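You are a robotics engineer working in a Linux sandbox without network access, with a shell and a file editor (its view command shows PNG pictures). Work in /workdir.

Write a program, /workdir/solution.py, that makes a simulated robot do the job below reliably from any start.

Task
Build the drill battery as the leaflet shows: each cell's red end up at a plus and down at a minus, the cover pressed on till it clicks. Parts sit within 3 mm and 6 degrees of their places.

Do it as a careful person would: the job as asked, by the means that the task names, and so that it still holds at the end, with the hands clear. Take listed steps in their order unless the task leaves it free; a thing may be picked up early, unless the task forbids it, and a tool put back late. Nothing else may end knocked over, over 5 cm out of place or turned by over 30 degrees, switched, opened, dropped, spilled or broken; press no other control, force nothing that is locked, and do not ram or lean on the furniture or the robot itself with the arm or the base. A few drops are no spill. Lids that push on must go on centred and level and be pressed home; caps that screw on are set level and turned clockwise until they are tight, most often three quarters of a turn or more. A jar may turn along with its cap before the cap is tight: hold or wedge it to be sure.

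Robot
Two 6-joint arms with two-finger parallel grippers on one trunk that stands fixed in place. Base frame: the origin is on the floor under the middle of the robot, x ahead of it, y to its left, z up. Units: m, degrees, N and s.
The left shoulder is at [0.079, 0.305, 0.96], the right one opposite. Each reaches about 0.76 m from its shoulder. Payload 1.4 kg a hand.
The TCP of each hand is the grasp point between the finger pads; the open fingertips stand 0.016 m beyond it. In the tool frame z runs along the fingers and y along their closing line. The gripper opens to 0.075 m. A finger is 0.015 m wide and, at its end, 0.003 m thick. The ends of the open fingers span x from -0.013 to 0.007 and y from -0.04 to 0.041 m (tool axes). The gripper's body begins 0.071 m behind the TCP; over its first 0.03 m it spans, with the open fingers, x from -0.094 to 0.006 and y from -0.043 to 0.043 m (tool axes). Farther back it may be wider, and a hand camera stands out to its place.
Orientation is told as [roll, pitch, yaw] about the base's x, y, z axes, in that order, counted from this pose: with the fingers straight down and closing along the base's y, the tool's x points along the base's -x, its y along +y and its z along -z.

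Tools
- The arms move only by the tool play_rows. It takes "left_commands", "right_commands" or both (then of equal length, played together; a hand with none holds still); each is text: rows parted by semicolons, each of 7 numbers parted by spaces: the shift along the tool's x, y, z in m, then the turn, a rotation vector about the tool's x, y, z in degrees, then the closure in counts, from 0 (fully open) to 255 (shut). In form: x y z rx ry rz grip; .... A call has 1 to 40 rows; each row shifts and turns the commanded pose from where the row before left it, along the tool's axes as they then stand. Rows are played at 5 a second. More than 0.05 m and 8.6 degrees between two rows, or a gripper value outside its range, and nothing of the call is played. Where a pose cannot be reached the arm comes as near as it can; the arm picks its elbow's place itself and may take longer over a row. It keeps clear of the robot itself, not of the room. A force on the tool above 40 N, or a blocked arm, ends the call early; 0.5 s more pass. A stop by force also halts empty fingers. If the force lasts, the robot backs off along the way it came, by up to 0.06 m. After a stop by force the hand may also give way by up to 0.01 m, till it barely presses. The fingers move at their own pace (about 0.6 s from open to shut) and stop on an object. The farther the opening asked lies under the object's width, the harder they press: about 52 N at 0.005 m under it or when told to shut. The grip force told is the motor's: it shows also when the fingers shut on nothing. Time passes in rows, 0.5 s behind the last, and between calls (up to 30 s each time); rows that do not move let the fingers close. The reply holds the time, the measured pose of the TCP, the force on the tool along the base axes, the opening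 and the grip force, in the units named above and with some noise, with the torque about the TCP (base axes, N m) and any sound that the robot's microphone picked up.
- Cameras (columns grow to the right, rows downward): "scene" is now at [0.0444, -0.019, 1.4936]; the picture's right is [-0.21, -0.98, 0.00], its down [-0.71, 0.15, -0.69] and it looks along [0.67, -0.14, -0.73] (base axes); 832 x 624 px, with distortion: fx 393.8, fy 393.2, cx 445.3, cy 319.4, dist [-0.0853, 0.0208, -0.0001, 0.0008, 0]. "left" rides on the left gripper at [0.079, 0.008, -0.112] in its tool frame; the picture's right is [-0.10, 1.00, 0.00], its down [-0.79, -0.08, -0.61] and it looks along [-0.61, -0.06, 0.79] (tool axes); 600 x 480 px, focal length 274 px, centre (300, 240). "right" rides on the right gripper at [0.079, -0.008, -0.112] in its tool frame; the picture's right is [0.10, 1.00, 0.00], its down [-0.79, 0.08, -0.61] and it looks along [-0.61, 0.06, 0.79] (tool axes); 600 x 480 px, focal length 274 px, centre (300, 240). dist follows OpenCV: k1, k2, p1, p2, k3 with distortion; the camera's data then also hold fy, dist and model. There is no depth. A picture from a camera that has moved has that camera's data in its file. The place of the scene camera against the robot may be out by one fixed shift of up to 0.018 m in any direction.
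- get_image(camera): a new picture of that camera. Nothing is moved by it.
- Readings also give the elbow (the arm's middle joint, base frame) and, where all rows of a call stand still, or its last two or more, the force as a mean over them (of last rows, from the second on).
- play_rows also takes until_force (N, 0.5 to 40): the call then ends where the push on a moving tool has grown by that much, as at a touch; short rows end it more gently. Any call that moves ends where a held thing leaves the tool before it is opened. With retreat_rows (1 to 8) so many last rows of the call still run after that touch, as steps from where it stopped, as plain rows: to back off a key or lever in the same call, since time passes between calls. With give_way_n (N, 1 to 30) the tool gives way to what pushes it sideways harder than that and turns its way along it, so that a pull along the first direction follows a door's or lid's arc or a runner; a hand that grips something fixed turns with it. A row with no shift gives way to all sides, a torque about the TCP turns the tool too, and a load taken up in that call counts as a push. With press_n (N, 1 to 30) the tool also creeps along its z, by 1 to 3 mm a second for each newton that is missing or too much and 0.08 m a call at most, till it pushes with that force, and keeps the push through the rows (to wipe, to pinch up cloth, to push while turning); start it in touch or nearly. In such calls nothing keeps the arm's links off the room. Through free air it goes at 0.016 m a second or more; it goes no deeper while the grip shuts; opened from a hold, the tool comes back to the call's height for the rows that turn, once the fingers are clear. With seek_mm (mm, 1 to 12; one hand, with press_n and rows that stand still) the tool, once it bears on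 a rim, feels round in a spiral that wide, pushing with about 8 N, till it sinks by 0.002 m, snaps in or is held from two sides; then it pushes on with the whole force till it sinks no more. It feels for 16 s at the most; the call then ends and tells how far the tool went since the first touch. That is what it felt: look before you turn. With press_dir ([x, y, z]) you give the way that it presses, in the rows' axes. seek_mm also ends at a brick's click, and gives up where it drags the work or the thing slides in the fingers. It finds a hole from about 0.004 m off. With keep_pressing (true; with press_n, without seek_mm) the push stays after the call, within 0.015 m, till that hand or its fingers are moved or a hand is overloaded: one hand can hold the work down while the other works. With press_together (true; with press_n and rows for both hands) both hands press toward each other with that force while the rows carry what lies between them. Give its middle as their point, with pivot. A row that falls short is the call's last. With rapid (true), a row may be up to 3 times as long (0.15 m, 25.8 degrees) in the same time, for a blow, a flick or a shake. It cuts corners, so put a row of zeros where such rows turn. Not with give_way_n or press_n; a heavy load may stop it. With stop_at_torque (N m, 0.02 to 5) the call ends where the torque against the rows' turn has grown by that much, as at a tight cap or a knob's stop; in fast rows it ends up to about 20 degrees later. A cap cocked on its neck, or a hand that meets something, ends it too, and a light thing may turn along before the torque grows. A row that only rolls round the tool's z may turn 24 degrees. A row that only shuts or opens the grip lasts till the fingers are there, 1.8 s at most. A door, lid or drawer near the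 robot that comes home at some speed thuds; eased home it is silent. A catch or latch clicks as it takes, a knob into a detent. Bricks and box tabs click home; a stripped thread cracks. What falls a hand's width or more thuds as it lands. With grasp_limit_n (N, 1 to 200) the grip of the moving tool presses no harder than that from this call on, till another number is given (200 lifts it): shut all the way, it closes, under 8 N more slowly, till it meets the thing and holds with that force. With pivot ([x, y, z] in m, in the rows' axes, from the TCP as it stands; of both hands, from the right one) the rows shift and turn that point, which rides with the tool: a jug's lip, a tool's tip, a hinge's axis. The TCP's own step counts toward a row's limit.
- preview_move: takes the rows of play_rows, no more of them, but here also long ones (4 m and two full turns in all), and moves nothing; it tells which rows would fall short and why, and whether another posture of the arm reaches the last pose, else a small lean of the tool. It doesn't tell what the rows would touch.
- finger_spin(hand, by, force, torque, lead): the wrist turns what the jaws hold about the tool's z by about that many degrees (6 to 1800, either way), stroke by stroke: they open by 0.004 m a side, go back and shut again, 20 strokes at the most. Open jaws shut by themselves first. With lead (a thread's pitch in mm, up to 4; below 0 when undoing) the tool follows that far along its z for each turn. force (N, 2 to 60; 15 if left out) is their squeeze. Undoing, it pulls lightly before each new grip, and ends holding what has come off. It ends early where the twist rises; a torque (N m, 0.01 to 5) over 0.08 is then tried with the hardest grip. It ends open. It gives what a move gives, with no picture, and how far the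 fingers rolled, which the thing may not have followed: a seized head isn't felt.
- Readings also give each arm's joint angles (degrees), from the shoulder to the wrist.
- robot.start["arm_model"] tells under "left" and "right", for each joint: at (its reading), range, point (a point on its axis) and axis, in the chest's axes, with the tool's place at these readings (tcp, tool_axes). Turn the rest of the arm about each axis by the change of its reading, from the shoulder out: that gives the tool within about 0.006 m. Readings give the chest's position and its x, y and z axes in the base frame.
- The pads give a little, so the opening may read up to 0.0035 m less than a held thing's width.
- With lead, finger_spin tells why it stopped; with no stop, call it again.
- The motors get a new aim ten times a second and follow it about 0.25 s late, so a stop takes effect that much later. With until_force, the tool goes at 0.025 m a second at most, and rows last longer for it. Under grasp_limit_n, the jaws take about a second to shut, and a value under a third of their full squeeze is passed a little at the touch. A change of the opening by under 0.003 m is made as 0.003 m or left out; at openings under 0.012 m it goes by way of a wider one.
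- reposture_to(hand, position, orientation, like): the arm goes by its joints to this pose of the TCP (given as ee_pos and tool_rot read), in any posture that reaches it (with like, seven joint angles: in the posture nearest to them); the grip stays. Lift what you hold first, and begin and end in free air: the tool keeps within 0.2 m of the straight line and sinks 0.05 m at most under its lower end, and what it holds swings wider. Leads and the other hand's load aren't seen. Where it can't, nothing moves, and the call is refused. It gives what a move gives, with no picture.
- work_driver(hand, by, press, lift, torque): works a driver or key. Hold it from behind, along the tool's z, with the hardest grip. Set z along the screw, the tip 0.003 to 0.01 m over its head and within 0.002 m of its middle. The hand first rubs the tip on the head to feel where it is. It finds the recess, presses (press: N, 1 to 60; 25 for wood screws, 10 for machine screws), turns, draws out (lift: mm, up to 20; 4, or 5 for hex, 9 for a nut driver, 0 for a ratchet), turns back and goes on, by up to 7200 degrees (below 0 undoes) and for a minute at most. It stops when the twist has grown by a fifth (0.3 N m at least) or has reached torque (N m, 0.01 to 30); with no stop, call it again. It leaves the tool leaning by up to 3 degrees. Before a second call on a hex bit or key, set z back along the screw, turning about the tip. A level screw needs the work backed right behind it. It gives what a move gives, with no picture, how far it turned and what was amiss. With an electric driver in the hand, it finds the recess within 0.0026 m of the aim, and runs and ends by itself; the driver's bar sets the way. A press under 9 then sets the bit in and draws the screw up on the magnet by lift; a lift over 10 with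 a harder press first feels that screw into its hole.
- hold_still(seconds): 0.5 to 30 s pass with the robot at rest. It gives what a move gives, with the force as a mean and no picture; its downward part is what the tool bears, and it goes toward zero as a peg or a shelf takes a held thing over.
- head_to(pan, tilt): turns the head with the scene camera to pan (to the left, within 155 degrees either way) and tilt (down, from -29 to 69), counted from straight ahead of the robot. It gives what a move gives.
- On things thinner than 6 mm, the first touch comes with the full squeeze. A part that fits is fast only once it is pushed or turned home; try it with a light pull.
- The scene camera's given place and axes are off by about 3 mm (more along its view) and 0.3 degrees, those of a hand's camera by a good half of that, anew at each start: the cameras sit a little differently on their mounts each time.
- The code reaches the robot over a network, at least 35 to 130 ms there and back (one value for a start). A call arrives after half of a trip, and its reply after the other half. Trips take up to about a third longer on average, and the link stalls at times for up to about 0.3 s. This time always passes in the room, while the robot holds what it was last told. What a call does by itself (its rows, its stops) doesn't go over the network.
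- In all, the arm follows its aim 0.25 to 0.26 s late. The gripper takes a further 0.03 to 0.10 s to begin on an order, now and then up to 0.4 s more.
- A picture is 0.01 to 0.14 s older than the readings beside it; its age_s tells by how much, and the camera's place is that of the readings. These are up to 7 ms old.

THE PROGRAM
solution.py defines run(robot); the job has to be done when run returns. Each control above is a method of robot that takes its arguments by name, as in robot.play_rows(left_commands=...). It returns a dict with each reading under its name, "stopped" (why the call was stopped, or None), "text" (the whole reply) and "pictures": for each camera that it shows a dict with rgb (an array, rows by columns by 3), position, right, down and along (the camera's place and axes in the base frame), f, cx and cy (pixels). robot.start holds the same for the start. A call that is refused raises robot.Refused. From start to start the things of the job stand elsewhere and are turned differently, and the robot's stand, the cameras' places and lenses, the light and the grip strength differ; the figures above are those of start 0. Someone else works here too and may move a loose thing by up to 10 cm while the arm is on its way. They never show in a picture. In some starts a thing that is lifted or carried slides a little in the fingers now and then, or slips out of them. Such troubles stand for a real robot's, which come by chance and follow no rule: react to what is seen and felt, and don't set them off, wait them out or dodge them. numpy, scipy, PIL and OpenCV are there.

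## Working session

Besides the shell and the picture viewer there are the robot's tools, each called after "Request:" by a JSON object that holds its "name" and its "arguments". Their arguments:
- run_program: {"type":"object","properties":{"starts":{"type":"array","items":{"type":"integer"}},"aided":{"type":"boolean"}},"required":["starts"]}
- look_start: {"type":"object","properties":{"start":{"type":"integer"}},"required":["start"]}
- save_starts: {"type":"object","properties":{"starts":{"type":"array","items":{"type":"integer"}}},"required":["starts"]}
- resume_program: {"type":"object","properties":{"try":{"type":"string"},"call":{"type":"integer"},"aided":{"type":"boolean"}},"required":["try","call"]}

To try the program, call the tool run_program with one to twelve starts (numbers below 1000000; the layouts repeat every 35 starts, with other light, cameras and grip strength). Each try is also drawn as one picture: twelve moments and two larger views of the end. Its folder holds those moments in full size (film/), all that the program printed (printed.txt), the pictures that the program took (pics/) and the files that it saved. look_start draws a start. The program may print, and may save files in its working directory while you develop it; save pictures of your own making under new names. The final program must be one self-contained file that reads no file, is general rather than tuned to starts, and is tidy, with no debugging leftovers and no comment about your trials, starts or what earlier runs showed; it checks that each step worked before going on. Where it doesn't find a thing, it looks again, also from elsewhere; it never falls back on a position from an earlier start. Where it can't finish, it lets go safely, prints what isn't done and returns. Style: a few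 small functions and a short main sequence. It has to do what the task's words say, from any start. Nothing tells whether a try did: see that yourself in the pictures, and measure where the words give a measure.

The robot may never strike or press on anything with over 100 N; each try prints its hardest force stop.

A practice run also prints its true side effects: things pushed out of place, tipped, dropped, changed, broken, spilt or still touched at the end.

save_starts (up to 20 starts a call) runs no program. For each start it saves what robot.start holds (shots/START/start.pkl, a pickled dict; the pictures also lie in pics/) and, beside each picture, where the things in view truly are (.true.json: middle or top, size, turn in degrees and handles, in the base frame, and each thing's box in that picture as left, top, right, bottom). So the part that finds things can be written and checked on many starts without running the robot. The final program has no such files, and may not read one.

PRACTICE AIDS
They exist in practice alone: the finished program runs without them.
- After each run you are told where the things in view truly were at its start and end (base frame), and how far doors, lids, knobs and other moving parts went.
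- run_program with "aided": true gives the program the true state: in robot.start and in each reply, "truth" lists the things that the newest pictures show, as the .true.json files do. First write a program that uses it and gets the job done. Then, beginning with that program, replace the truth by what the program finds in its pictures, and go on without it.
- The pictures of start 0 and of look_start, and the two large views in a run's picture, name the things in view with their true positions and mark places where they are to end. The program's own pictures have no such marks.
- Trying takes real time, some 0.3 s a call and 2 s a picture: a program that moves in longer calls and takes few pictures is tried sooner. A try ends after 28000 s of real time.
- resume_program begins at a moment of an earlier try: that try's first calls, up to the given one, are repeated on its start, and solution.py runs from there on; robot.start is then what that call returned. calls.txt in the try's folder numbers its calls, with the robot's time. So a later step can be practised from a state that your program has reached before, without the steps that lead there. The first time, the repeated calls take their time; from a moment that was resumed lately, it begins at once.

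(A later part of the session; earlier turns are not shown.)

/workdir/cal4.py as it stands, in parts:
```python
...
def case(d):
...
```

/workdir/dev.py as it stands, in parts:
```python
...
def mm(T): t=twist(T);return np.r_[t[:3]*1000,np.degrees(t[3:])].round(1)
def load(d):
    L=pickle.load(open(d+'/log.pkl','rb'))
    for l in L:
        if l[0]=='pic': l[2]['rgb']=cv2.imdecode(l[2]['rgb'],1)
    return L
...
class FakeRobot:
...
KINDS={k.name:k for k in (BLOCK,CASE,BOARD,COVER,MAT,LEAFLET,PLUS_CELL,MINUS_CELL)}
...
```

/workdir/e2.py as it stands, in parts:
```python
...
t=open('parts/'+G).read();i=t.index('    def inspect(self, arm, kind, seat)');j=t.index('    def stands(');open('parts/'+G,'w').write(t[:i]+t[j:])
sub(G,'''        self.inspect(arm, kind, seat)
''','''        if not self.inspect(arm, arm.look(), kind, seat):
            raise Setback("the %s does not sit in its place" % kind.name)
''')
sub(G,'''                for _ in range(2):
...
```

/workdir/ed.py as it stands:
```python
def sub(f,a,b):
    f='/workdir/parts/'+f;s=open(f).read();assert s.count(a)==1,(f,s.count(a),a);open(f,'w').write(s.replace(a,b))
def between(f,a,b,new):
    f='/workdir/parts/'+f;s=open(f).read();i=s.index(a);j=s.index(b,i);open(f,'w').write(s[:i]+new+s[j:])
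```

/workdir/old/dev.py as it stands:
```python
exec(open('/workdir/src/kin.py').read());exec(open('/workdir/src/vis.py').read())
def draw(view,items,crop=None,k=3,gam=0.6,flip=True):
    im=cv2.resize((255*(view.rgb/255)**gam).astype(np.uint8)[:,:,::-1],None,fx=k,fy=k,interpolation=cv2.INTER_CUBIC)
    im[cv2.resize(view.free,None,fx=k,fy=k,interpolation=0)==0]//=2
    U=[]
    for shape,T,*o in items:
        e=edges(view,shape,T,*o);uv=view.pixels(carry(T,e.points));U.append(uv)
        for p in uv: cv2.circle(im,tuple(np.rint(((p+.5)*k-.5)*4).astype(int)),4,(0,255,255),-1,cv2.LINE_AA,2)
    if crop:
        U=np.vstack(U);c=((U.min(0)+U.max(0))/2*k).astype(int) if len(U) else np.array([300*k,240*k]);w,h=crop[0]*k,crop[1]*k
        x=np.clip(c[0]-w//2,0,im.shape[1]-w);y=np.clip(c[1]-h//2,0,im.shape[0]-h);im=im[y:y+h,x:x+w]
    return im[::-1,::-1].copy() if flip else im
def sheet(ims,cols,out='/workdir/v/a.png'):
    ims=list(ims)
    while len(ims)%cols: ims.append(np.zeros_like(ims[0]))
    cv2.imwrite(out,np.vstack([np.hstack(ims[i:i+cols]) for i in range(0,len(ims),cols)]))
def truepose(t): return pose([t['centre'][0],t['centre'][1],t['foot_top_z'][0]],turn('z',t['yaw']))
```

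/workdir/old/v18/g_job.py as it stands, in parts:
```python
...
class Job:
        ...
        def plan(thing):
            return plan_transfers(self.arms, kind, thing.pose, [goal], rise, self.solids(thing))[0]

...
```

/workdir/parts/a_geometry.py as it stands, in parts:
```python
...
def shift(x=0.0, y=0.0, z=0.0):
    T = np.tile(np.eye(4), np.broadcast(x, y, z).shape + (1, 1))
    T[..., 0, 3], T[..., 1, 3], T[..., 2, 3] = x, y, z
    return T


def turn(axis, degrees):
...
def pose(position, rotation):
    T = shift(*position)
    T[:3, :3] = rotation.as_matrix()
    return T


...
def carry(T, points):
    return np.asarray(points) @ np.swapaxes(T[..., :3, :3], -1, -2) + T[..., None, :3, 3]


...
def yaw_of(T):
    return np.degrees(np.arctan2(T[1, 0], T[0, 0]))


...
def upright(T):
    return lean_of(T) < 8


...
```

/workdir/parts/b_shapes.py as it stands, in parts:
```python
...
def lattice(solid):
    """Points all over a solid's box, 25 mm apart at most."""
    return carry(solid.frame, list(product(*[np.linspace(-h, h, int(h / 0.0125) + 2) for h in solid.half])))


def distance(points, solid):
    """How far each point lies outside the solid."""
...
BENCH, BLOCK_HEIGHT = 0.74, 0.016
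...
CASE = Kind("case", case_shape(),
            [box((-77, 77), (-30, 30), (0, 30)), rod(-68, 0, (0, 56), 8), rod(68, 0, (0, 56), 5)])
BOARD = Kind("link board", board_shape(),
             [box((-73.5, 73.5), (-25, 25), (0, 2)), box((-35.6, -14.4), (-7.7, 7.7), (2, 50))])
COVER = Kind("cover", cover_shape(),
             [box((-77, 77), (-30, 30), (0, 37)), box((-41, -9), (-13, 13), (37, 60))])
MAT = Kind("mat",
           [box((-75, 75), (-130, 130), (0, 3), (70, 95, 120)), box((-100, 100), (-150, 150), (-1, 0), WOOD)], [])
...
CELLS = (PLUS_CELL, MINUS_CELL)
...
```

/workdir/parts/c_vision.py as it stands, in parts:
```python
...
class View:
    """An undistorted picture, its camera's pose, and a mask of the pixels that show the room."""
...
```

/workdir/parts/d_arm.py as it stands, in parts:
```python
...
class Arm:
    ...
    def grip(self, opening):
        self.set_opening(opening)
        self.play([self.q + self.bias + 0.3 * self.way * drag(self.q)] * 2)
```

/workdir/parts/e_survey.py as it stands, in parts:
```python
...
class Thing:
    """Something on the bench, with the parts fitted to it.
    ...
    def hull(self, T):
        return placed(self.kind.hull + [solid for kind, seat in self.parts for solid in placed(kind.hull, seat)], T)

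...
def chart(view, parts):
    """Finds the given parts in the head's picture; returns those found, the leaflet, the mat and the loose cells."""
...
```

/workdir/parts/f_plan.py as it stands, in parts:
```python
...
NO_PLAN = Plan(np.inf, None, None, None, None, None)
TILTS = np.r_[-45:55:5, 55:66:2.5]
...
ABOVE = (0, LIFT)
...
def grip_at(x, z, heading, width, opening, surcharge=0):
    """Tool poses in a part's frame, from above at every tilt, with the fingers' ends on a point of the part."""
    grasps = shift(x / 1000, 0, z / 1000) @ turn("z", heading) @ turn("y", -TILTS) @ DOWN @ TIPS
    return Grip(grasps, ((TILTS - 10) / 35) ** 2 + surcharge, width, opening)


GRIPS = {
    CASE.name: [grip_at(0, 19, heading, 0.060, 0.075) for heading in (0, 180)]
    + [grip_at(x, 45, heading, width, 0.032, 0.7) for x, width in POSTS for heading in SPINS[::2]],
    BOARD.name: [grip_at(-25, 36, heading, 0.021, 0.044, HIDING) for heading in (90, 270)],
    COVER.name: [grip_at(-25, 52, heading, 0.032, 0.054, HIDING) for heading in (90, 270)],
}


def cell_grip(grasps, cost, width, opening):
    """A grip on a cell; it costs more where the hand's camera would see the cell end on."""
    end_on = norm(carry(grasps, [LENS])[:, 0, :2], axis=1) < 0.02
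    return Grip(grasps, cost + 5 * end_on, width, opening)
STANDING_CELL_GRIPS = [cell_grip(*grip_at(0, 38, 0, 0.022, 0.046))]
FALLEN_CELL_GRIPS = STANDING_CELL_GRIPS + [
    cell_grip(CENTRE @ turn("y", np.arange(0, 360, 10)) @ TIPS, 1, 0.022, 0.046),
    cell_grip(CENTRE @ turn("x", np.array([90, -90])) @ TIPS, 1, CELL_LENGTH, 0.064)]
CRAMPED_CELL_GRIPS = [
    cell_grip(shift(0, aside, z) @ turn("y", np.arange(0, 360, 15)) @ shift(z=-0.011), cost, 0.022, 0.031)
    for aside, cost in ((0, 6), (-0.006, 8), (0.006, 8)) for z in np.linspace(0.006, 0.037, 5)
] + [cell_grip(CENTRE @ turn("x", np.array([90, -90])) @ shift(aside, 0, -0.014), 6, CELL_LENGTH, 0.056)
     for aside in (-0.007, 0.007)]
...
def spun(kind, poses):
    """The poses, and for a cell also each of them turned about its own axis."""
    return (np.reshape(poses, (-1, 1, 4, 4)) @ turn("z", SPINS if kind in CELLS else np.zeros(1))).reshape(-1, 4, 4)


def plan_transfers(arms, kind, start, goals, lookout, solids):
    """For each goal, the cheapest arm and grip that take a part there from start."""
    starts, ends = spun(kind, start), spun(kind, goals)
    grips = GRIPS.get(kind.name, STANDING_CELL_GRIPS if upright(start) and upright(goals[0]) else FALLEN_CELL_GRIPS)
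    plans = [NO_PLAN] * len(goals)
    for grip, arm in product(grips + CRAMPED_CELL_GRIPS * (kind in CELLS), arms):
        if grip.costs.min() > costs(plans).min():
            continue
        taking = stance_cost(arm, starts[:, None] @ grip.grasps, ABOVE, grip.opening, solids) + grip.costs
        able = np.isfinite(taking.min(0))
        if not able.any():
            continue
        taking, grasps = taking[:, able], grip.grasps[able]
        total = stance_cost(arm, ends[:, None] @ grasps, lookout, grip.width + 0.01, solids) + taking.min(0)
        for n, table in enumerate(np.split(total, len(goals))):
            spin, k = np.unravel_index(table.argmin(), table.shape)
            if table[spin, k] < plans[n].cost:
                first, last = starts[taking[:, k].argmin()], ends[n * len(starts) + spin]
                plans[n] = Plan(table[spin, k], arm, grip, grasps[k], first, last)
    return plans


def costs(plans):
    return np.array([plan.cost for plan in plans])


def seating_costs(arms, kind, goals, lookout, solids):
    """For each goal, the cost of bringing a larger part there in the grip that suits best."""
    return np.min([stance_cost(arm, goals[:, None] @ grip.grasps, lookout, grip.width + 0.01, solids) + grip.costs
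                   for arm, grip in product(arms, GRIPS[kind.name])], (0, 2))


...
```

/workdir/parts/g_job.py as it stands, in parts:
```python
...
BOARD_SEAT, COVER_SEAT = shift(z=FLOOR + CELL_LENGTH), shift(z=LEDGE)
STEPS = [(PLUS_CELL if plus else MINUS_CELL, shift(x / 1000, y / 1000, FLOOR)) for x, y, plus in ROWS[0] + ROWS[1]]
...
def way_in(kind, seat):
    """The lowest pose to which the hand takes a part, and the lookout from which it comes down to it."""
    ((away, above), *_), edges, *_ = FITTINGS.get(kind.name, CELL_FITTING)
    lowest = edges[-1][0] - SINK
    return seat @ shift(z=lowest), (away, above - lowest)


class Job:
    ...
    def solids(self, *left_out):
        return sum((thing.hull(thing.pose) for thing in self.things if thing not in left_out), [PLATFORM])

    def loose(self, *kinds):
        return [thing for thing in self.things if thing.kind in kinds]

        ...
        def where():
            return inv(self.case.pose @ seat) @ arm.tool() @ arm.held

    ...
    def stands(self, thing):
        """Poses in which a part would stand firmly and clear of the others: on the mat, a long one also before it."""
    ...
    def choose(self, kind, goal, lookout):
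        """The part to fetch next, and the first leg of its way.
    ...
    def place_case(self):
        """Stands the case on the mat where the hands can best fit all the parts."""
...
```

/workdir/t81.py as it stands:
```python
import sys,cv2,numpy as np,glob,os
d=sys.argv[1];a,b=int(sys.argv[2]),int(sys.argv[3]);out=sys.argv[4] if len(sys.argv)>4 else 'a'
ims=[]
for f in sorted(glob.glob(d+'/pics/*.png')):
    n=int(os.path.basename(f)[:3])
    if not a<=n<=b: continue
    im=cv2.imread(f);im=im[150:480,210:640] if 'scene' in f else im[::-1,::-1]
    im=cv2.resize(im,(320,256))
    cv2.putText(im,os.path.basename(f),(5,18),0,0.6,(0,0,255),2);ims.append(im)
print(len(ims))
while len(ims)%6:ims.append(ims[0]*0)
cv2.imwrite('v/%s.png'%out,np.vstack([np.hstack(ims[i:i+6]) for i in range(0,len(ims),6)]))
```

```bash
cd /workdir; for d in runs/039*; do echo "$d: printed=$(wc -c < $d/printed.txt) calls=$(wc -l < $d/calls.txt) head_to=$(grep head_to $d/calls.txt | cut -d' ' -f1 | tr '\n' ' ')"; done; ls runs/039_start367/pics/*scene.png | sed 's/.*\///' | tr '\n' ' '; python t81.py runs/039_start367 335 425
```

```text
runs/039_start351: printed=0 calls=340 head_to=3 17 36 
runs/039_start353: printed=0 calls=393 head_to=3 17 37 277 
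runs/039_start354: printed=0 calls=364 head_to=3 17 
runs/039_start355: printed=0 calls=317 head_to=3 17 
runs/039_start357: printed=0 calls=374 head_to=3 17 38 
runs/039_start359: printed=0 calls=348 head_to=3 17 36 
runs/039_start364: printed=0 calls=346 head_to=3 17 32 
runs/039_start367: printed=101 calls=600 head_to=3 17 36 331 358 389 417 431 455 481 508 538 552 577 599 
runs/039_start368: printed=0 calls=339 head_to=3 17 36 
runs/039_start369: printed=0 calls=390 head_to=3 17 19 33 53 
000_scene.png 005_scene.png 024_scene.png 049_scene.png 376_scene.png 405_scene.png 438_scene.png 468_scene.png 482_scene.png 507_scene.png 534_scene.png 562_scene.png 593_scene.png 607_scene.png 633_scene.png 655_scene.png 30
```

View /workdir/v/a.png

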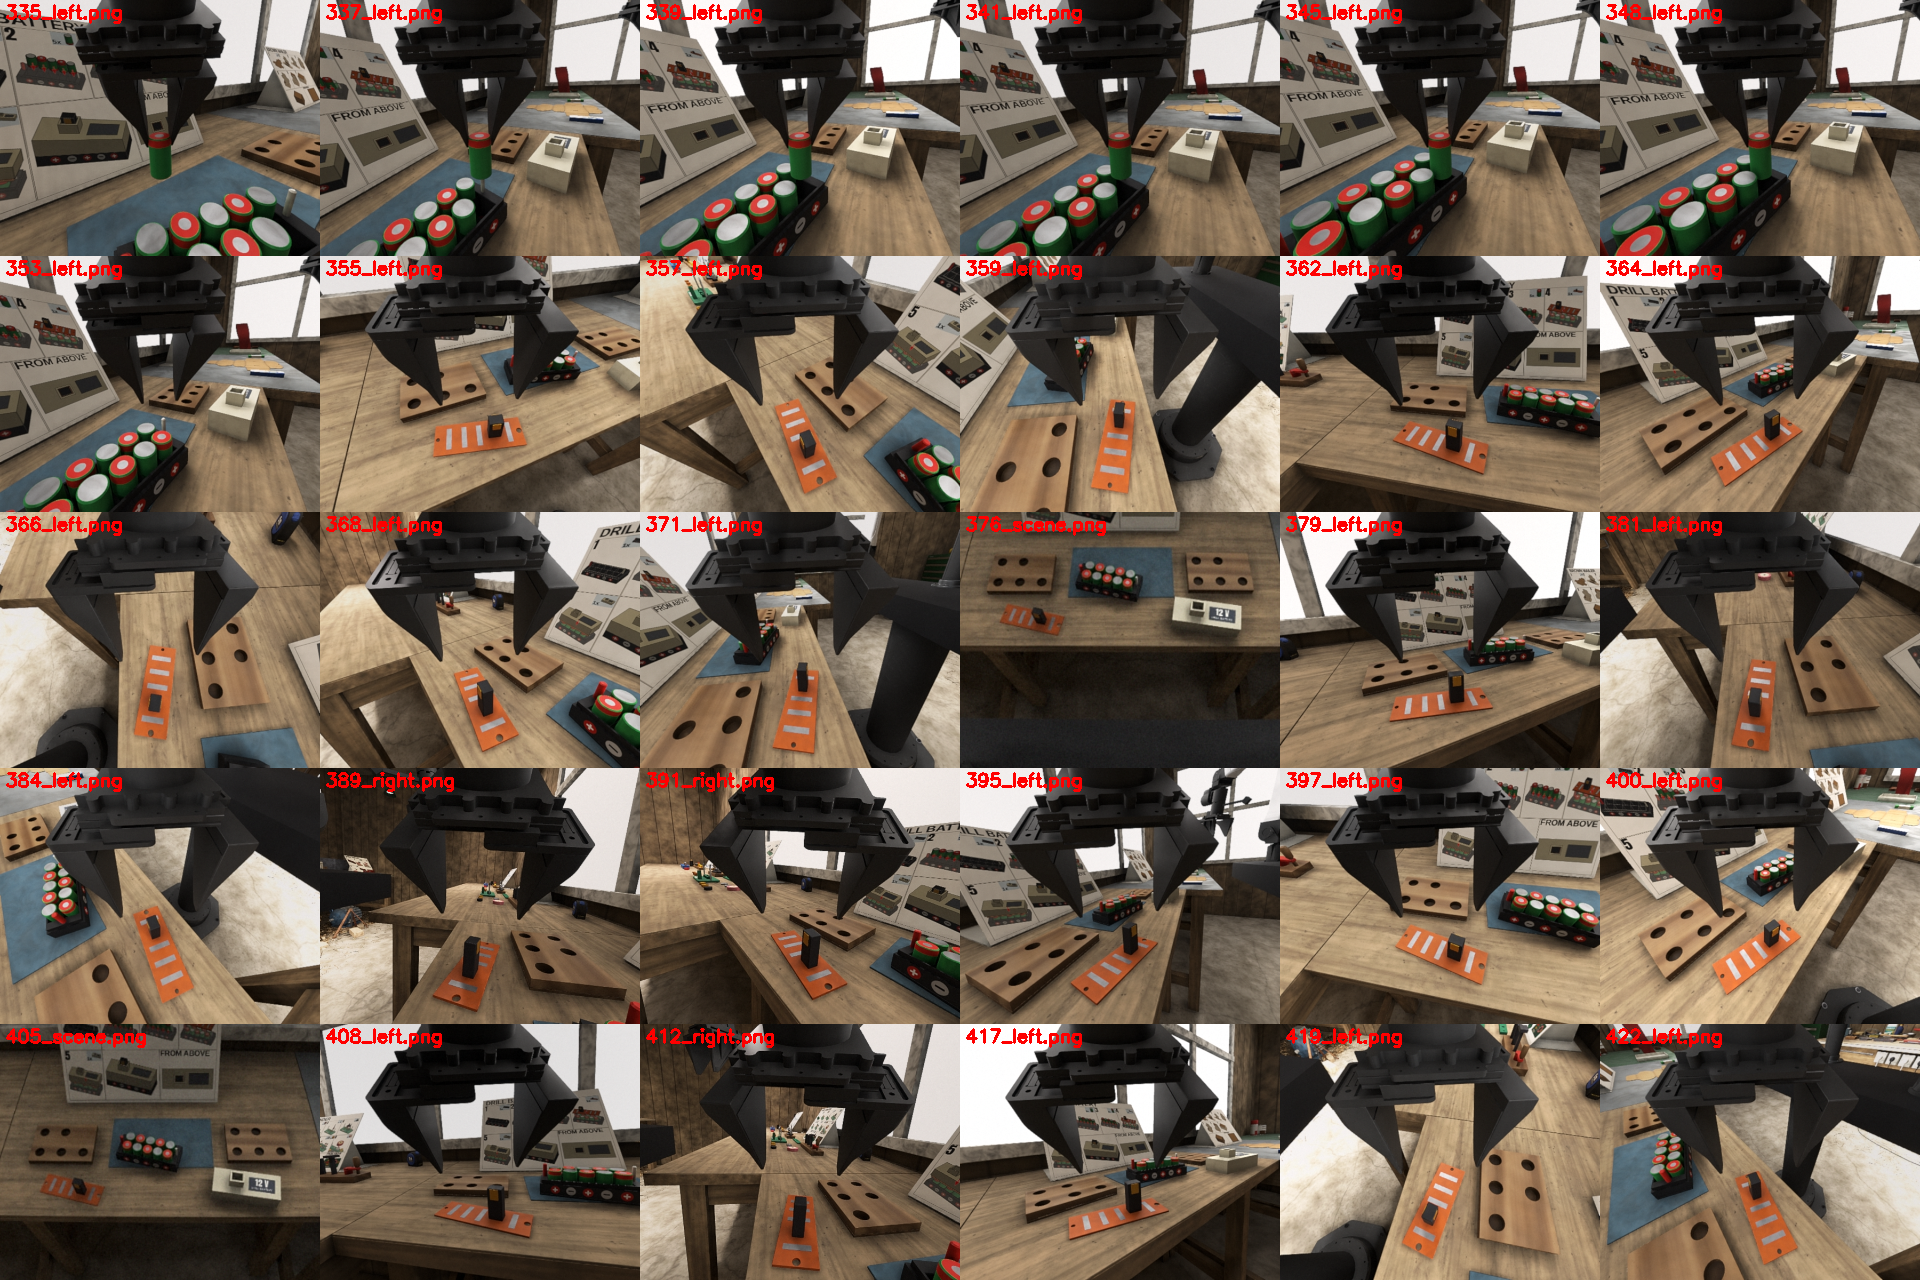

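```bash
cd /workdir && cat > t86.py <<'E'
from dev import *
def pic(f):
    j=json.load(open(f+'.json'));j['rgb']=cv2.imread(f+'.png')[:,:,::-1];return j
job=Job(FakeRobot(17))
for a in job.arms: a.wariness=0.7
job.things=chart(View(pic('runs/039_start367/pics/024_scene')),[job.case,job.board,job.cover])
print([(t.kind.name,mm(t.pose)[[0,1,5]]) for t in job.things if t.kind not in CELLS])
pickle.dump([(t.kind.name,t.pose) for t in job.things],open('v/w367a.pkl','wb'))
job.case.parts=list(STEPS[:10])
job.things=chart(View(pic('runs/039_start367/pics/405_scene')),[job.case,job.board,job.cover])
print([(t.kind.name,mm(t.pose)[[0,1,5]]) for t in job.things])
pickle.dump([(t.kind.name,t.pose) for t in job.things],open('v/w367b.pkl','wb'))
b=job.board;goal,look=way_in(BOARD,job.case.pose@BOARD_SEAT);S=job.stands(b);sol=job.solids(b)
print('direct',plan_transfers(job.arms,BOARD,b.pose,[goal],look,sol)[0].cost,'seating',seating_costs(job.arms,BOARD,goal[None],look,sol))
first=plan_transfers(job.arms,BOARD,b.pose,S,ABOVE,sol)
for s,p in zip(S,first):
    o=plan_transfers(job.arms,BOARD,s,[goal],look,sol)[0]
    print(mm(s)[[0,1,5]],'%.1f %.1f'%(p.cost,o.cost),p.arm and p.arm.side,o.arm and o.arm.side)
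E
python t86.py
```

```text
[('case', array([ 555.5,   26.7, -164.7])), ('link board', array([438.1, 252. ,  76.1])), ('cover', array([ 434.7, -166.4,  -99.1])), ('leaflet', array([706.1,  99.5,  -1.3])), ('mat', array([576.1,  37.1,   0.8])), ('cell block', array([ 566.1, -211.5,    0.3])), ('cell block', array([563.7, 291.3,   0.1]))]
[('case', array([ 530.1,   66.1, -102.9])), ('link board', array([437.5, 251. ,  75.1])), ('cover', array([ 435.2, -167. ,  -99.1])), ('leaflet', array([707. ,  93.1,   0.8])), ('mat', array([574.7,  37.9,   1. ])), ('cell block', array([ 565.1, -213. ,    0.2])), ('cell block', array([562.7, 291.8,   0. ]))]
direct inf seating [0.251]
[444.7  35.6  91. ] 0.6 inf left None
[444.7  35.6 -89. ] inf 0.5 None left
[443.7  95.6  61. ] 0.5 inf left None
[443.7  95.6  91. ] 0.6 inf left None
[ 443.7   95.6 -119. ] inf 0.5 None left
[443.7  95.6 -89. ] inf 0.5 None left
[442.6 155.6  91. ] 0.6 inf left None
[442.6 155.6 -89. ] inf 0.5 None left
[441.6 215.6  91. ] 0.5 inf left None
[441.6 215.6 121. ] 0.6 inf left None
[441.6 215.6 -89. ] inf 0.5 None left
[441.6 215.6 -59. ] inf 0.5 None left
[576.8 -82.1   1. ] inf 4.3 None right
[ 576.8  -82.1 -179. ] inf inf None None
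```

```bash
cd /workdir && python t81.py runs/039_start367 0 56 b; cat worlds.py; cat p26.py | head -60
```

```text
16
from dev import *
from multiprocessing import Pool
H=pickle.load(open('v/heads.pkl','rb'));seen=set();G=[]
for h in H:
    if h[0].startswith(('008','009','016_start10')) and h[0] not in seen: seen.add(h[0]);G.append(h)
def one(h):
    r,c,p,T=h;v=View(p);t0=time.time();parts=[Thing(CASE),Thing(BOARD),Thing(COVER)]
    things=chart(v,parts);tr={t['name']:t for t in T}
    print(r,len(things),[mm(inv(truepose(tr[n]))@t.pose)[[0,1,5]].round().tolist() if t.pose is not None else None for t,n in zip(parts,('battery case','link board','battery cover'))],'%.0fs'%(time.time()-t0),flush=True)
    return int(r.split('start')[1]),[(t.kind.name,t.pose) for t in things]
with Pool(2) as P: pickle.dump(dict(sorted(P.map(one,G),key=lambda x:x[0])),open('v/worlds.pkl','wb'))
from ed import *
between('g_job.py','    def route(self, arm, goal):','        note("travel"','''    def route(self, arm, goal):
        """A swing to joint angles that clears everything, and the least gap on it.

        It arches as high as it takes; if that is not enough, it turns aside late or early.
        """
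        count = int(np.abs((goal - arm.q) * [1.5, 1.5, 1.5, 1, 1, 1]).max() / 5) + 3
        share, routes = (1 - np.cos(np.linspace(0, np.pi, count + 1)[1:, None])) / 2, []
        for aside, arch in product((share, share ** 3, 1 - (1 - share) ** 3), (0, 3, 6, 10, 15, 22, 30)):
            path = arm.q + np.where([1, 0, 0, 0, 1, 1], aside, share) * (goal - arm.q)
            path = (path - arch * np.sin(np.pi * share) ** 0.6 * [0, 1, 0, -0.7, 0, 0]).clip(LOWEST - 2, HIGHEST + 2)
            gaps = clearance(arm.tool(np.vstack([arm.q, path])), arm.next_width(), self.solids(), arm.cargo())
            routes.append((path, gaps[1:].min()))
            if gaps.min() > min(0.02, gaps[0] - 0.002, gaps[-1] - 0.002):
                break
''')
sub('g_job.py','''note("travel", arm.side, "arch", arch,''','''note("travel", arm.side, "arch", arch, "tries", len(routes),''')
sub('g_job.py','''> 0.02:
            raise Setback("the %s arm has no clear way"''','''> 0.02:
            arm.shunned.append(path[-1])
            raise Setback("the %s arm has no clear way"''')
sub('d_arm.py','''    def grip(self, opening):''','''    def next_width(self):
        """How far apart the fingers will be during the next move."""
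        return self.width if self.load else WIDEST * (1 - self.closure / 255)

    def grip(self, opening):''')
sub('g_job.py','''tells whether it lies as the plan assumed."""
        arm = plan.arm
''','''tells whether it lies as the plan assumed."""
        def as_planned():
            return lean_of(inv(plan.start) @ thing.pose) < 12 and apart(plan.start, thing.pose) < 0.02

        arm = plan.arm
''')
sub('g_job.py','''        if lean_of(inv(plan.start) @ thing.pose) < 12:
''','''        if as_planned():
''')
sub('g_job.py','''        return lean_of(inv(plan.start) @ thing.pose) < 12

''','''        return as_planned()

''')
sub('g_job.py','"the case does not stand level"','"the case does not stand as it was seen"')
sub('f_plan.py','''fingertips may just brush it.
''','''fingertips may just brush it.
    The gap to a large solid, whose ends are less certain, counts half.
''')
sub('f_plan.py','''        near = distance(tools[..., :3, 3], solid) < 0.2
        gaps[near] = np.minimum(gaps[near], distance(points[near], solid) - radii)''','''        near, weight = distance(tools[..., :3, 3], solid) < 0.2, 0.5 if solid.half.max() > 0.2 else 1
        gaps[near] = np.minimum(gaps[near], weight * (distance(points[near], solid) - radii))''')
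```

View /workdir/v/b.png

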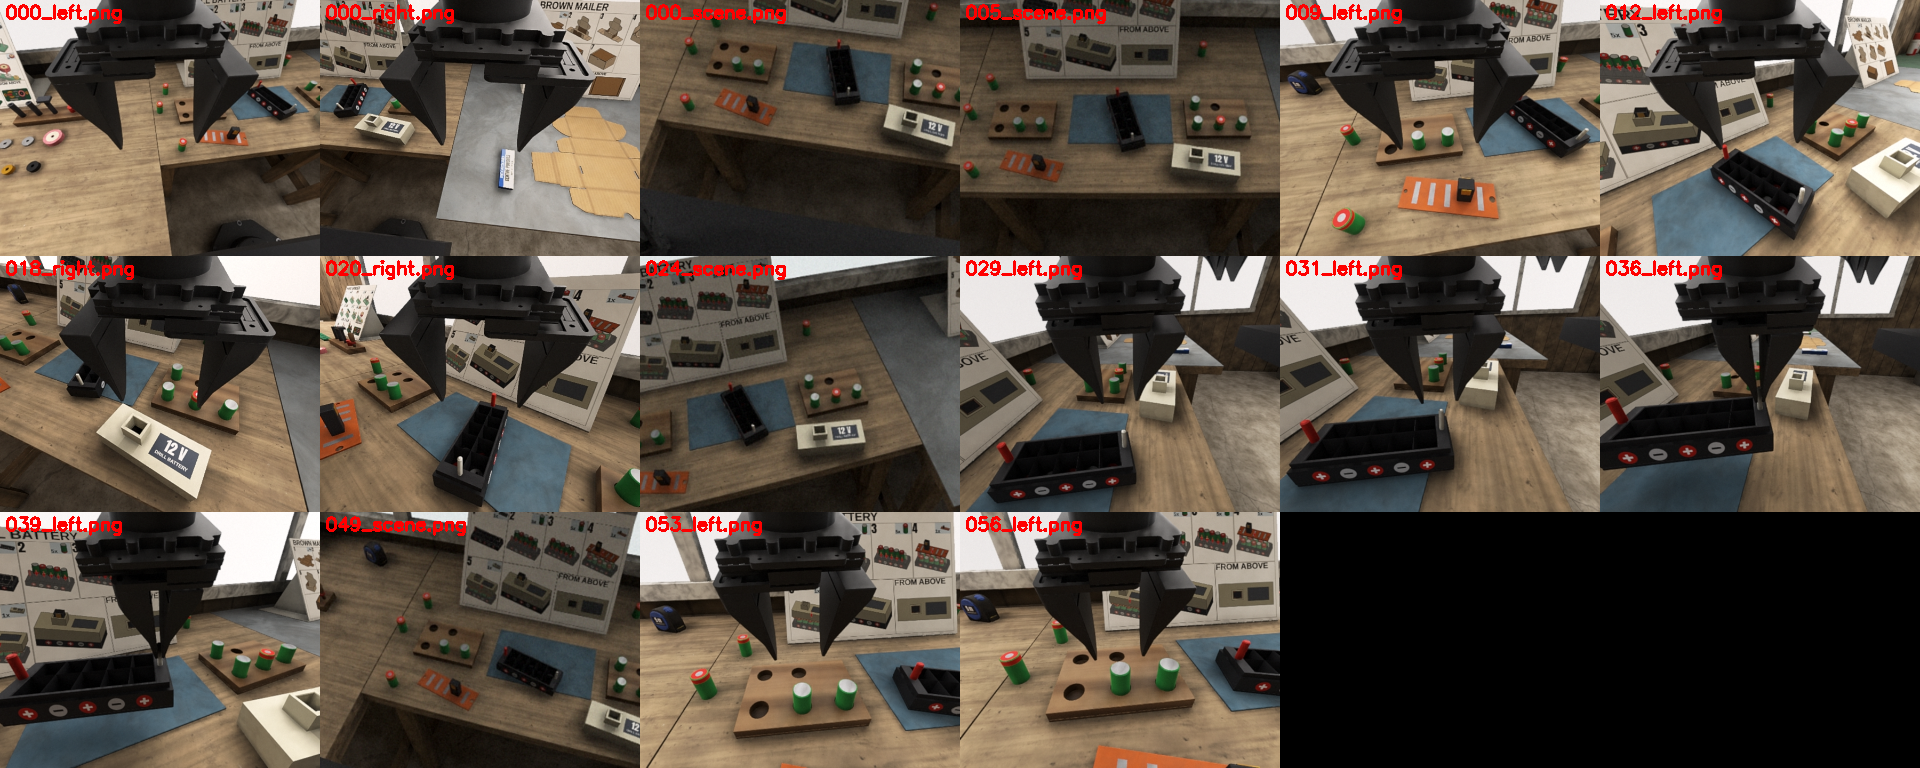

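```bash
cd /workdir && nproc && cat > worlds2.py <<'E'
from dev import *
from multiprocessing import Pool
def pic(f):
    j=json.load(open(f[:-4]+'.json'));j['rgb']=cv2.imread(f)[:,:,::-1];return j
G={}
for r in sorted(glob.glob('runs/0[23]*')):
    if r[5:8] in('036','038'): continue
    fs=sorted(glob.glob(r+'/pics/*scene.png'))
    if len(fs)>2 and int(os.path.basename(fs[1])[:3])<12: G[int(r.split('start')[1])%35]=(r,fs[1])
print(len(G))
def one(k):
    r,f=G[k];parts=[Thing(CASE),Thing(BOARD),Thing(COVER)];things=chart(View(pic(f)),parts)
    print(k,r,len(things),flush=True);return k,[(t.kind.name,t.pose) for t in things]
with Pool(2) as P: pickle.dump(dict(sorted(P.map(one,sorted(G)))),open('v/worlds35.pkl','wb'))
E
time python worlds2.py 2>&1 | awk '{printf "%s:%s ", $1,$3}'
```

```text
2
35: 0:17 5:17 1:17 6:17 2:17 7:17 3:17 8:17 4:17 9:17 10:17 15:17 11:17 16:17 12:17 17:17 13:17 18:17 14:17 19:17 20:17 25:17 21:17 26:17 22:17 27:17 23:17 28:17 24:17 29:17 30:17 31:17 32:17 33:17 34:17 
real	1m47.332s
user	3m10.449s
sys	0m1.531s
```

```bash
cd /workdir && cat > t87.py <<'E'
from dev import *
from multiprocessing import Pool
W=pickle.load(open('v/worlds35.pkl','rb'))
def make(world,rng=None):
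    job=Job(FakeRobot(0));own={'case':job.case,'link board':job.board,'cover':job.cover}
    for a in job.arms:
        a.wariness=0.7
        if rng is not None: a.errors=np.r_[rng.normal(size=6)*[.3,.5,.5,2.5,2,2],rng.normal(size=3)*[.008,.008,.003],0,0,0]
    for n,T in world:
        t=own.get(n) or Thing(KINDS[n]);t.pose=T.copy();job.things.append(t)
    return job
def nudge(job,t,rng):
    mat=job.loose(MAT)[0].pose
    for _ in range(50):
        a=rng.uniform(0,6.3);T=shift(*rng.uniform(0.03,0.1)*np.array([np.cos(a),np.sin(a)]))@t.pose@turn('z',rng.uniform(-20,20))
        P=carry(T,lattice(t.kind.hull[0]))
        if min(distance(P,s).min() for s in job.solids(t))>0.01 and P[:,0].min()>mat[0,3]-0.2: t.pose=T;return
def finish(job):
    job.things=[t for t in job.things if t.kind not in CELLS];job.case.parts=list(STEPS[:10]);out=[]
    for kind,seat in STEPS[10:]:
        legs=[]
        for _ in range(5):
            goal,look=way_in(kind,job.case.pose@seat);thing,plan=job.choose(kind,goal,look)
            if not plan.arm: legs.append('FAIL');break
            legs.append('%s%s%.1f'%(plan.arm.side[0],'*' if plan.grip.width not in(0.021,0.032) else '',plan.cost))
            if norm((plan.goal-goal)[:3,3])<0.001: break
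            thing.pose=plan.goal
        else: legs.append('LOOP')
        job.things.remove(thing);job.case.parts.append((kind,seat));out.append('>'.join(legs))
    return out
def one(arg):
    k,seed=arg;rng=np.random.default_rng([k,seed]);job=make(W[k],rng)
    def approach(t,p): job._p=p;return True
    def down(a,g): job.case.pose=g@shift(*rng.normal(size=2)*0.003)@turn('z',rng.normal()*2)
    job.approach=approach;job.take=lambda *a:0;job.set_down=down;job.survey=lambda:0
    job.place_case();res=[]
    base=[(t.kind.name,t.pose) for t in job.things];errs=[a.errors for a in job.arms]
    for n in range(4):
        j=make(base,rng)
        if n:
            for t in (j.board,j.cover): nudge(j,t,rng)
        w=[(t.kind.name,t.pose) for t in j.things];e=[a.errors for a in j.arms]
        res.append((k,seed,n,w,e,finish(j)))
    print(k,seed,'case %4.0f'%yaw_of(job.case.pose),[r[-1] for r in res],flush=True)
    return res
if __name__=='__main__':
    with Pool(2) as P: R=sum(P.map(one,list(product(W,range(int(sys.argv[1])))),1),[])
    pickle.dump(R,open('v/sims.pkl','wb'))
    for n in range(4): print(n,sum(any('FAIL' in x or 'LOOP' in x for x in r[-1]) for r in R if r[2]==n),'of',len(R)//4)
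E
time python t87.py 2 > v/sims.txt; sort -n v/sims.txt | cut -c1-200
```

```text
0 0 case   86 [['l2.2', 'r0.6'], ['l2.3', 'r0.6'], ['r1.0', 'r0.6'], ['l2.1', 'r0.6']]
0 0 of 70
0 1 case   86 [['l2.7', 'r0.6'], ['r1.1', 'r0.6'], ['r1.1', 'r0.6'], ['l2.1', 'r0.6']]
1 0 case   75 [['l0.9', 'r0.9'], ['l0.9', 'r0.8'], ['l0.9', 'r0.8'], ['l1.0', 'r0.7']]
1 1 case   73 [['l0.9', 'r0.7'], ['l0.9', 'r0.7'], ['l0.7', 'r0.7'], ['l0.9', 'r0.8']]
1 1 of 70
2 0 case  106 [['r0.5', 'r0.6'], ['r0.5', 'r0.6'], ['r0.7', 'r0.6'], ['r0.7', 'r0.6']]
2 0 of 70
2 1 case  106 [['r0.6', 'r0.6'], ['r0.6', 'r0.5'], ['r1.1', 'r0.6'], ['r0.7', 'r0.6']]
3 0 case   45 [['r1.1', 'r3.0'], ['r1.0', 'r2.3'], ['r0.8', 'r1.9'], ['r0.8', 'r1.9']]
3 1 case   45 [['r0.8', 'r2.0'], ['r0.7', 'r2.5'], ['r0.9', 'r1.8'], ['r1.4', 'r2.0']]
3 1 of 70
4 0 case    0 [['l1.6', 'r0.8'], ['l1.4', 'r0.8'], ['l1.5', 'r1.0'], ['l1.5', 'r0.8']]
4 1 case  -25 [['l1.7', 'r0.5'], ['l1.9', 'r0.5'], ['l1.7', 'r0.5'], ['l1.4', 'r0.5']]
5 0 case  -70 [['l1.5', 'r1.0'], ['l1.4', 'r3.2'], ['l1.6', 'r0.6'], ['l1.4', 'r1.0>r0.5']]
5 1 case  -70 [['l3.3', 'r1.0'], ['l0.9', 'r0.6'], ['l2.5', 'r2.6'], ['l1.2', 'r1.2']]
6 0 case  -79 [['l0.8', 'r1.0'], ['l0.7', 'r1.1'], ['l0.7', 'l0.9'], ['l0.6', 'r0.9']]
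6 1 case  -76 [['l0.9', 'r0.6'], ['r0.7', 'r0.6'], ['l0.8', 'r0.6'], ['r0.7', 'r0.6']]
7 0 case   -4 [['l0.7', 'r0.7'], ['l1.4', 'r0.7'], ['l0.7', 'r0.6'], ['l0.7', 'r0.7']]
7 1 case   -3 [['l0.7', 'r0.8'], ['l0.8', 'r0.8'], ['l0.7', 'r0.8'], ['l0.7', 'r0.7']]
8 0 case  -73 [['r0.6', 'r0.6'], ['r0.8', 'r0.6'], ['r0.5', 'r0.6'], ['r0.6', 'r0.6']]
8 1 case  -77 [['r0.6', 'r0.6'], ['r0.6', 'r0.7'], ['r0.6', 'r0.7'], ['r0.5', 'r0.6']]
9 0 case    1 [['l1.0', 'r1.0'], ['l0.8', 'r1.1'], ['l0.9', 'r1.0'], ['l0.8', 'r1.0']]
9 1 case    1 [['l1.0', 'r1.1'], ['l0.9', 'r1.1'], ['l1.0', 'r1.1'], ['l1.1', 'r1.1']]
10 0 case  -91 [['l0.6', 'l0.7'], ['l0.6', 'l0.7'], ['l0.6', 'l0.9'], ['l0.6', 'l0.8']]
10 1 case  -88 [['l0.7', 'l0.8'], ['l0.7', 'l0.8'], ['l0.6', 'l0.7'], ['l0.7', 'l0.8']]
11 0 case  106 [['l0.7>r0.5', 'r0.6'], ['l0.6>r0.5', 'r0.7'], ['l0.7>r0.4', 'r0.6'], ['l0.7>r0.4', 'r0.7']]
11 1 case  109 [['l0.8>r0.6', 'r0.9'], ['l0.8>r0.5', 'r0.8'], ['l0.7>r0.5', 'r0.8'], ['l0.7>r0.6', 'r0.9']]
12 0 case    2 [['r1.6', 'r1.5'], ['r0.7', 'r1.2'], ['r0.8', 'r1.2'], ['l0.6>r0.4', 'r1.2']]
12 1 case  106 [['l1.2>r0.4', 'r0.7'], ['l1.4>r0.4', 'r0.7'], ['l1.5>r0.4', 'r0.6'], ['l1.8>r0.4', 'r0.6']]
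13 0 case   92 [['l0.5', 'l0.6'], ['l0.5', 'l0.7'], ['l0.5', 'l0.9'], ['l0.6', 'l0.8']]
13 1 case   88 [['l0.5', 'l0.6'], ['l0.5', 'l0.9'], ['l0.5', 'l1.2'], ['l0.5', 'r1.3']]
14 0 case  -70 [['r0.4', 'r0.8'], ['r1.4', 'r0.7'], ['r0.4', 'r0.9'], ['r1.9', 'r1.6']]
14 1 case  -75 [['r0.4', 'r0.8'], ['r2.7', 'r1.8'], ['r0.6', 'r2.3'], ['r0.4', 'r0.8']]
15 0 case   29 [['r2.1', 'r0.9'], ['r2.9', 'r2.3'], ['r0.6', 'r2.2'], ['r0.7', 'r2.6']]
15 1 case  124 [['l2.1', 'l2.2'], ['l2.5', 'l3.1'], ['l1.0', 'l1.8'], ['l1.3', 'r1.4>l0.8']]
16 0 case  -33 [['r0.9', 'r0.6'], ['r1.7', 'r0.7'], ['r2.7', 'r0.7'], ['r1.9', 'r0.7']]
16 1 case  -28 [['r0.9', 'r0.6'], ['r1.7', 'r0.7'], ['r1.2', 'r0.7'], ['r0.7', 'r0.7']]
17 0 case -102 [['l0.7>l1.4', 'l1.0'], ['FAIL', 'l0.8'], ['l1.9>r0.8>l0.5', 'l1.4'], ['FAIL', 'l0.8']]
17 1 case  -42 [['l1.8', 'l1.7'], ['l1.9', 'l1.6'], ['l1.7', 'l1.4'], ['l1.6', 'l2.2']]
18 0 case  -29 [['l1.5', 'l1.1'], ['l1.9', 'l0.8'], ['l0.8', 'l1.3'], ['l0.8', 'r0.1>l0.7']]
18 1 case  -85 [['l1.7>l0.5', 'l1.7'], ['r2.8', 'r1.6>r0.6'], ['l1.1>l0.5', 'l2.8'], ['l2.9>l0.5', 'l1.3']]
19 0 case   27 [['r0.9', 'r1.4'], ['r0.8', 'r1.3'], ['r0.8', 'r1.1'], ['r0.8', 'r1.1']]
19 1 case   27 [['r0.7', 'r1.0'], ['r0.6', 'r0.8'], ['r0.6', 'r0.9'], ['r0.7', 'r0.9']]
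20 0 case  -78 [['l0.4', 'l1.7'], ['l1.3', 'l0.5'], ['l1.4', 'l0.7'], ['l0.5', 'l0.8']]
20 1 case  -74 [['l0.4', 'l1.4'], ['l0.9', 'l0.6'], ['l0.4', 'l0.7'], ['l1.5', 'l0.6']]
21 0 case   30 [['r0.6', 'r0.7'], ['r0.6', 'r0.7'], ['r0.6', 'r0.7'], ['r0.6', 'r0.8']]
21 1 case   31 [['r0.6', 'r0.8'], ['r0.7', 'r0.7'], ['r0.6', 'r0.7'], ['r0.8', 'r0.9']]
22 0 case  -90 [['l0.7', 'r0.7'], ['l1.1', 'r0.7'], ['l0.7', 'r0.6'], ['l0.7', 'r0.6']]
22 1 case  -73 [['l0.7', 'r0.9'], ['r0.9', 'r0.7'], ['l0.7', 'r0.7'], ['l0.8', 'r0.8']]
23 0 case  -75 [['r0.6', 'r0.5'], ['r1.3', 'r0.6'], ['r0.8', 'r0.6'], ['r0.5', 'r0.6']]
23 1 case  -70 [['r0.8', 'r0.6'], ['l0.7', 'r0.5'], ['r0.7', 'r0.6'], ['r0.7', 'r1.1']]
24 0 case   90 [['l0.6', 'r0.6'], ['l0.6', 'r0.7'], ['l1.0', 'r1.0'], ['l0.5', 'r0.9']]
24 1 case   76 [['l0.5', 'r0.7'], ['l0.5', 'r1.0'], ['l0.5', 'r0.9'], ['l0.6', 'r0.8']]
25 0 case  -75 [['l1.0', 'r1.1'], ['l0.8', 'l1.1'], ['l0.8', 'l1.0'], ['l0.9', 'l1.2']]
25 1 case  -87 [['l0.7', 'r1.9'], ['l0.7', 'l1.0'], ['l0.7', 'l0.9'], ['l0.7', 'l1.2']]
26 0 case  -31 [['l2.7', 'r0.8'], ['l1.2', 'r1.0'], ['l1.0', 'r1.0'], ['l1.0', 'r1.0']]
26 1 case   -2 [['l0.7', 'r1.3'], ['l0.7', 'r1.2'], ['l0.7', 'r1.1'], ['l0.7', 'r1.1']]
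27 0 case   66 [['l1.1', 'r0.2>l1.3'], ['l0.9', 'r0.3>r1.0'], ['l1.0', 'r0.2>l1.3'], ['l0.9', 'r0.2>l1.1']]
27 1 case   66 [['l1.1', 'r0.3>r1.2'], ['l0.9', 'r0.2>l1.2'], ['l0.8', 'r0.1>l1.1'], ['l0.9', 'r0.2>l1.1']]
28 0 case  -75 [['r1.4', 'r0.8'], ['r0.7', 'r0.8'], ['r0.8', 'r0.9'], ['r0.8', 'r0.8']]
28 1 case  -29 [['r1.5', 'r1.0'], ['r0.8', 'r0.9'], ['l0.6>r0.6', 'r0.9'], ['r1.0', 'r0.9']]
29 0 case  -64 [['l1.2', 'l2.6>l0.5'], ['l2.9', 'l1.3'], ['l1.1', 'l1.2'], ['l3.6>l0.3', 'l0.6']]
29 1 case  -64 [['l1.3', 'r2.6>l0.5'], ['l3.0', 'r2.9>l0.5'], ['l0.7', 'l2.7'], ['l1.4', 'l2.9']]
30 0 case   92 [['l0.8>r0.5', 'r0.8'], ['l0.8>r0.6', 'r0.9'], ['l0.8>r0.7', 'r1.0'], ['l0.8>r0.8', 'r1.1']]
30 1 case   89 [['l0.8>r0.5', 'r0.8'], ['l0.7>r0.6', 'r0.8'], ['l0.8>r0.6', 'r0.8'], ['l0.7>r0.6', 'r0.8']]
31 0 case  -77 [['l1.0', 'r1.2'], ['l1.0', 'l1.4'], ['l1.0', 'l1.2'], ['l1.1', 'r1.3']]
31 1 case  -90 [['l1.1', 'r1.2'], ['l1.3', 'r1.3'], ['l1.1', 'r1.2'], ['l1.3', 'r1.5']]
32 0 case -145 [['l0.6', 'r0.7>l0.6'], ['r0.9', 'r1.1'], ['r1.8', 'r0.2>l0.6'], ['l0.5', 'r1.8']]
32 1 case  -74 [['l0.7', 'r1.6'], ['r0.6', 'r0.7'], ['l1.5', 'r0.7'], ['l0.7', 'r0.7']]
33 0 case  -76 [['l0.8', 'r0.8'], ['l0.8', 'r0.9'], ['l0.8', 'r0.8'], ['l0.7', 'r1.0']]
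33 1 case  -75 [['l0.8', 'r0.8'], ['l0.8', 'r0.8'], ['l0.8', 'r0.7'], ['l0.8', 'r0.9']]
34 0 case  -87 [['l0.6', 'l0.8'], ['l0.6', 'r3.1'], ['l0.6', 'l0.8'], ['l0.6', 'l0.8']]
34 1 case  -89 [['l0.7', 'l1.1'], ['l0.7', 'l1.2'], ['l0.6', 'l0.8'], ['l0.7', 'r2.5']]
real	2m47.287s
user	5m10.680s
sys	0m19.817s
```

```bash
cd /workdir && python - <<'E'
from ed import *
sub('f_plan.py','''for heading in (90, 270)],
}
''','''for heading in (90, 270)],
}
SIDEWAYS = np.where(np.abs(TILTS - 15) <= 30, 1, np.inf)  # at other tilts the hand would foul the part's far end
TURNING_GRIPS = {
    BOARD.name: [grip_at(-25, 36, heading, 0.016, 0.04, SIDEWAYS) for heading in (0, 180)],
    COVER.name: [grip_at(-25, 52, heading, 0.026, 0.05, SIDEWAYS) for heading in (0, 180)],
}
''')
sub('f_plan.py','''def plan_transfers(arms, kind, start, goals, lookout, solids):''','''def grips_for(kind, start, goal):
    """The grips that suit a move. Turning grips only serve to stand a part on the bench again."""
    if kind in CELLS:
        return (STANDING_CELL_GRIPS if upright(start) and upright(goal) else FALLEN_CELL_GRIPS) + CRAMPED_CELL_GRIPS
    return GRIPS[kind.name] + TURNING_GRIPS.get(kind.name, []) * int(goal[2, 3] < BENCH + 0.008)


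def plan_transfers(arms, kind, start, goals, lookout, solids):''')
between('f_plan.py','''    starts, ends = spun(kind, start), spun(kind, goals)
''','''        if grip.costs.min()''','''    starts, ends, plans = spun(kind, start), spun(kind, goals), [NO_PLAN] * len(goals)
    for grip, arm in product(grips_for(kind, start, goals[0]), arms):
''')
E
python - <<'E'
from dev import *
print('goal heights over the bench', [way_in(k,shift(z=0.003)@s)[0][2,3] for k,s in STEPS[10:]])
E
cat > t88.py <<'E'
from t87 import *
R=pickle.load(open('v/sims.pkl','rb'))
def again(r):
    k,seed,n,w,e,old=r;j=make(w)
    for a,x in zip(j.arms,e): a.errors=x
    new=finish(j)
    if new!=old: print(k,seed,n,old,'->',new,flush=True)
    j=make(w)
    for a,x in zip(j.arms,e): a.errors=x
    for t in (j.board,j.cover): t.pose=t.pose@turn('z',180)
    return new,finish(j) if n==1 else None,k
if __name__=='__main__':
    with Pool(2) as P: O=P.map(again,R,4)
    print('fails',sum('FAIL' in str(o[0]) or 'LOOP' in str(o[0]) for o in O),'of',len(O))
    print('both turned half round:');[print(o[2],o[1],end='; ') for o in O if o[1]]
E
time python t88.py
```

```text
goal heights over the bench [np.float64(0.049), np.float64(0.023599999999999996)]
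15 1 3 ['l1.3', 'r1.4>l0.8'] -> ['l1.3', 'r*1.3>r0.7']
18 1 0 ['l1.7>l0.5', 'l1.7'] -> ['l*2.1>r0.3', 'l1.7']
18 1 1 ['r2.8', 'r1.6>r0.6'] -> ['r2.8', 'l*1.3>l0.7']
18 1 3 ['l2.9>l0.5', 'l1.3'] -> ['l*1.9>r0.3', 'l1.3']
29 0 0 ['l1.2', 'l2.6>l0.5'] -> ['l1.2', 'l*2.4>l0.5']
29 1 0 ['l1.3', 'r2.6>l0.5'] -> ['l1.3', 'l*2.4>l0.5']
29 0 3 ['l3.6>l0.3', 'l0.6'] -> ['l*2.2>l0.3', 'l0.6']
29 1 1 ['l3.0', 'r2.9>l0.5'] -> ['l3.0', 'r*2.7>l0.5']
fails 2 of 280
both turned half round:
0 ['l2.5>r0.4', 'r0.4>r0.8']; 0 ['l1.8>r0.4', 'r0.3>r0.8']; 1 ['l1.1>r0.5', 'r0.1>l1.0']; 1 ['l1.6>r0.5', 'r0.4>r0.9']; 2 ['l0.6>r0.4', 'r0.7>r0.7']; 2 ['l0.7>r0.4', 'l0.4>r0.7']; 3 ['l0.8>r0.7', 'r1.1']; 3 ['l0.9>r0.5', 'r0.9']; 4 ['r1.2', 'l2.0']; 4 ['l0.6>r0.3', 'r0.3>r0.6']; 5 ['r0.6', 'r0.7>r0.7']; 5 ['r0.7', 'r0.1>l0.8']; 6 ['l0.6>r0.7', 'r0.3>l0.8']; 6 ['l0.6>r0.4', 'r0.3>r0.8']; 7 ['l0.6>r0.4', 'r0.3>r0.9']; 7 ['r0.6', 'l2.5']; 8 ['r0.9>r0.5', 'r0.5>r0.7']; 8 ['r1.3>r0.4', 'r0.7>r0.7']; 9 ['l0.6>r0.6', 'l2.2']; 9 ['l0.6>r0.7', 'l1.2']; 10 ['FAIL', 'r0.4>l0.7']; 10 ['l1.1>l0.6', 'FAIL']; 11 ['l0.6>r0.4', 'l0.9>r0.7']; 11 ['r1.5', 'r0.7>r0.9']; 12 ['r1.2', 'r0.6']; 12 ['r0.6', 'r0.4>r0.8']; 13 ['FAIL', 'r0.1>l0.7']; 13 ['l0.9>l0.5', 'l0.8>l0.8']; 14 ['l2.2', 'r0.6>r0.6']; 14 ['l3.0', 'r*1.4>r0.5']; 15 ['r2.8', 'r2.3']; 15 ['r*1.7>r0.4', 'r*1.4>r0.6']; 16 ['l0.6>r0.4', 'r1.3>r0.9']; 16 ['l0.6>r0.4', 'r0.5>r0.8']; 17 ['l0.7', 'r0.4>l0.8']; 17 ['l1.2', 'r0.2>l1.6']; 18 ['l2.1', 'l0.9']; 18 ['r*2.3>r0.3', 'r*1.4>r0.6']; 19 ['r1.3', 'r1.1']; 19 ['r0.7', 'r0.7']; 20 ['l0.9>l0.6', 'r0.2>l0.5']; 20 ['l0.7>l11.2>l0.3', 'r0.1>l0.5']; 21 ['r0.6', 'r0.8']; 21 ['r0.9', 'r0.7']; 22 ['l0.9>r0.3', 'r0.5>r0.7']; 22 ['l0.8>r0.3', 'r0.3>r0.8']; 23 ['l0.6>r0.3', 'r0.4>r0.8']; 23 ['l1.7', 'r0.3>r0.7']; 24 ['l0.7>r0.5',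 'r0.1>l0.7']; 24 ['l0.7>l0.5', 'r0.1>l0.6']; 25 ['l0.8>l0.8', 'r0.4>l1.0']; 25 ['l1.3>l0.7', 'r0.4>l1.0']; 26 ['r0.8', 'r0.2>r1.3']; 26 ['r1.1', 'r0.1>l0.9']; 27 ['l0.7>r0.4', 'r0.5']; 27 ['l0.8>r0.4', 'r0.5']; 28 ['l0.8>r0.5', 'r0.4>r1.0']; 28 ['l0.7>r0.6', 'r0.4>r1.1']; 29 ['l*2.6>l0.3', 'r0.6>l0.5']; 29 ['r2.5>l0.3', 'r2.8>l0.5']; 30 ['l2.0', 'r0.9>r1.0']; 30 ['l2.2', 'r0.9>r0.9']; 31 ['l0.9>l1.0', 'r1.5>l1.4']; 31 ['l0.6>r0.9', 'r0.7>l1.6']; 32 ['r1.2', 'r1.4']; 32 ['r1.3', 'r0.8>r0.9']; 33 ['l0.6>r0.6', 'r0.3>l0.9']; 33 ['l0.6>r0.6', 'r0.3>l1.0']; 34 ['l1.3>l0.5', 'r0.3>l0.8']; 34 ['FAIL', 'r0.4>l0.8']; 
real	1m11.001s
user	2m19.555s
sys	0m0.999s
```

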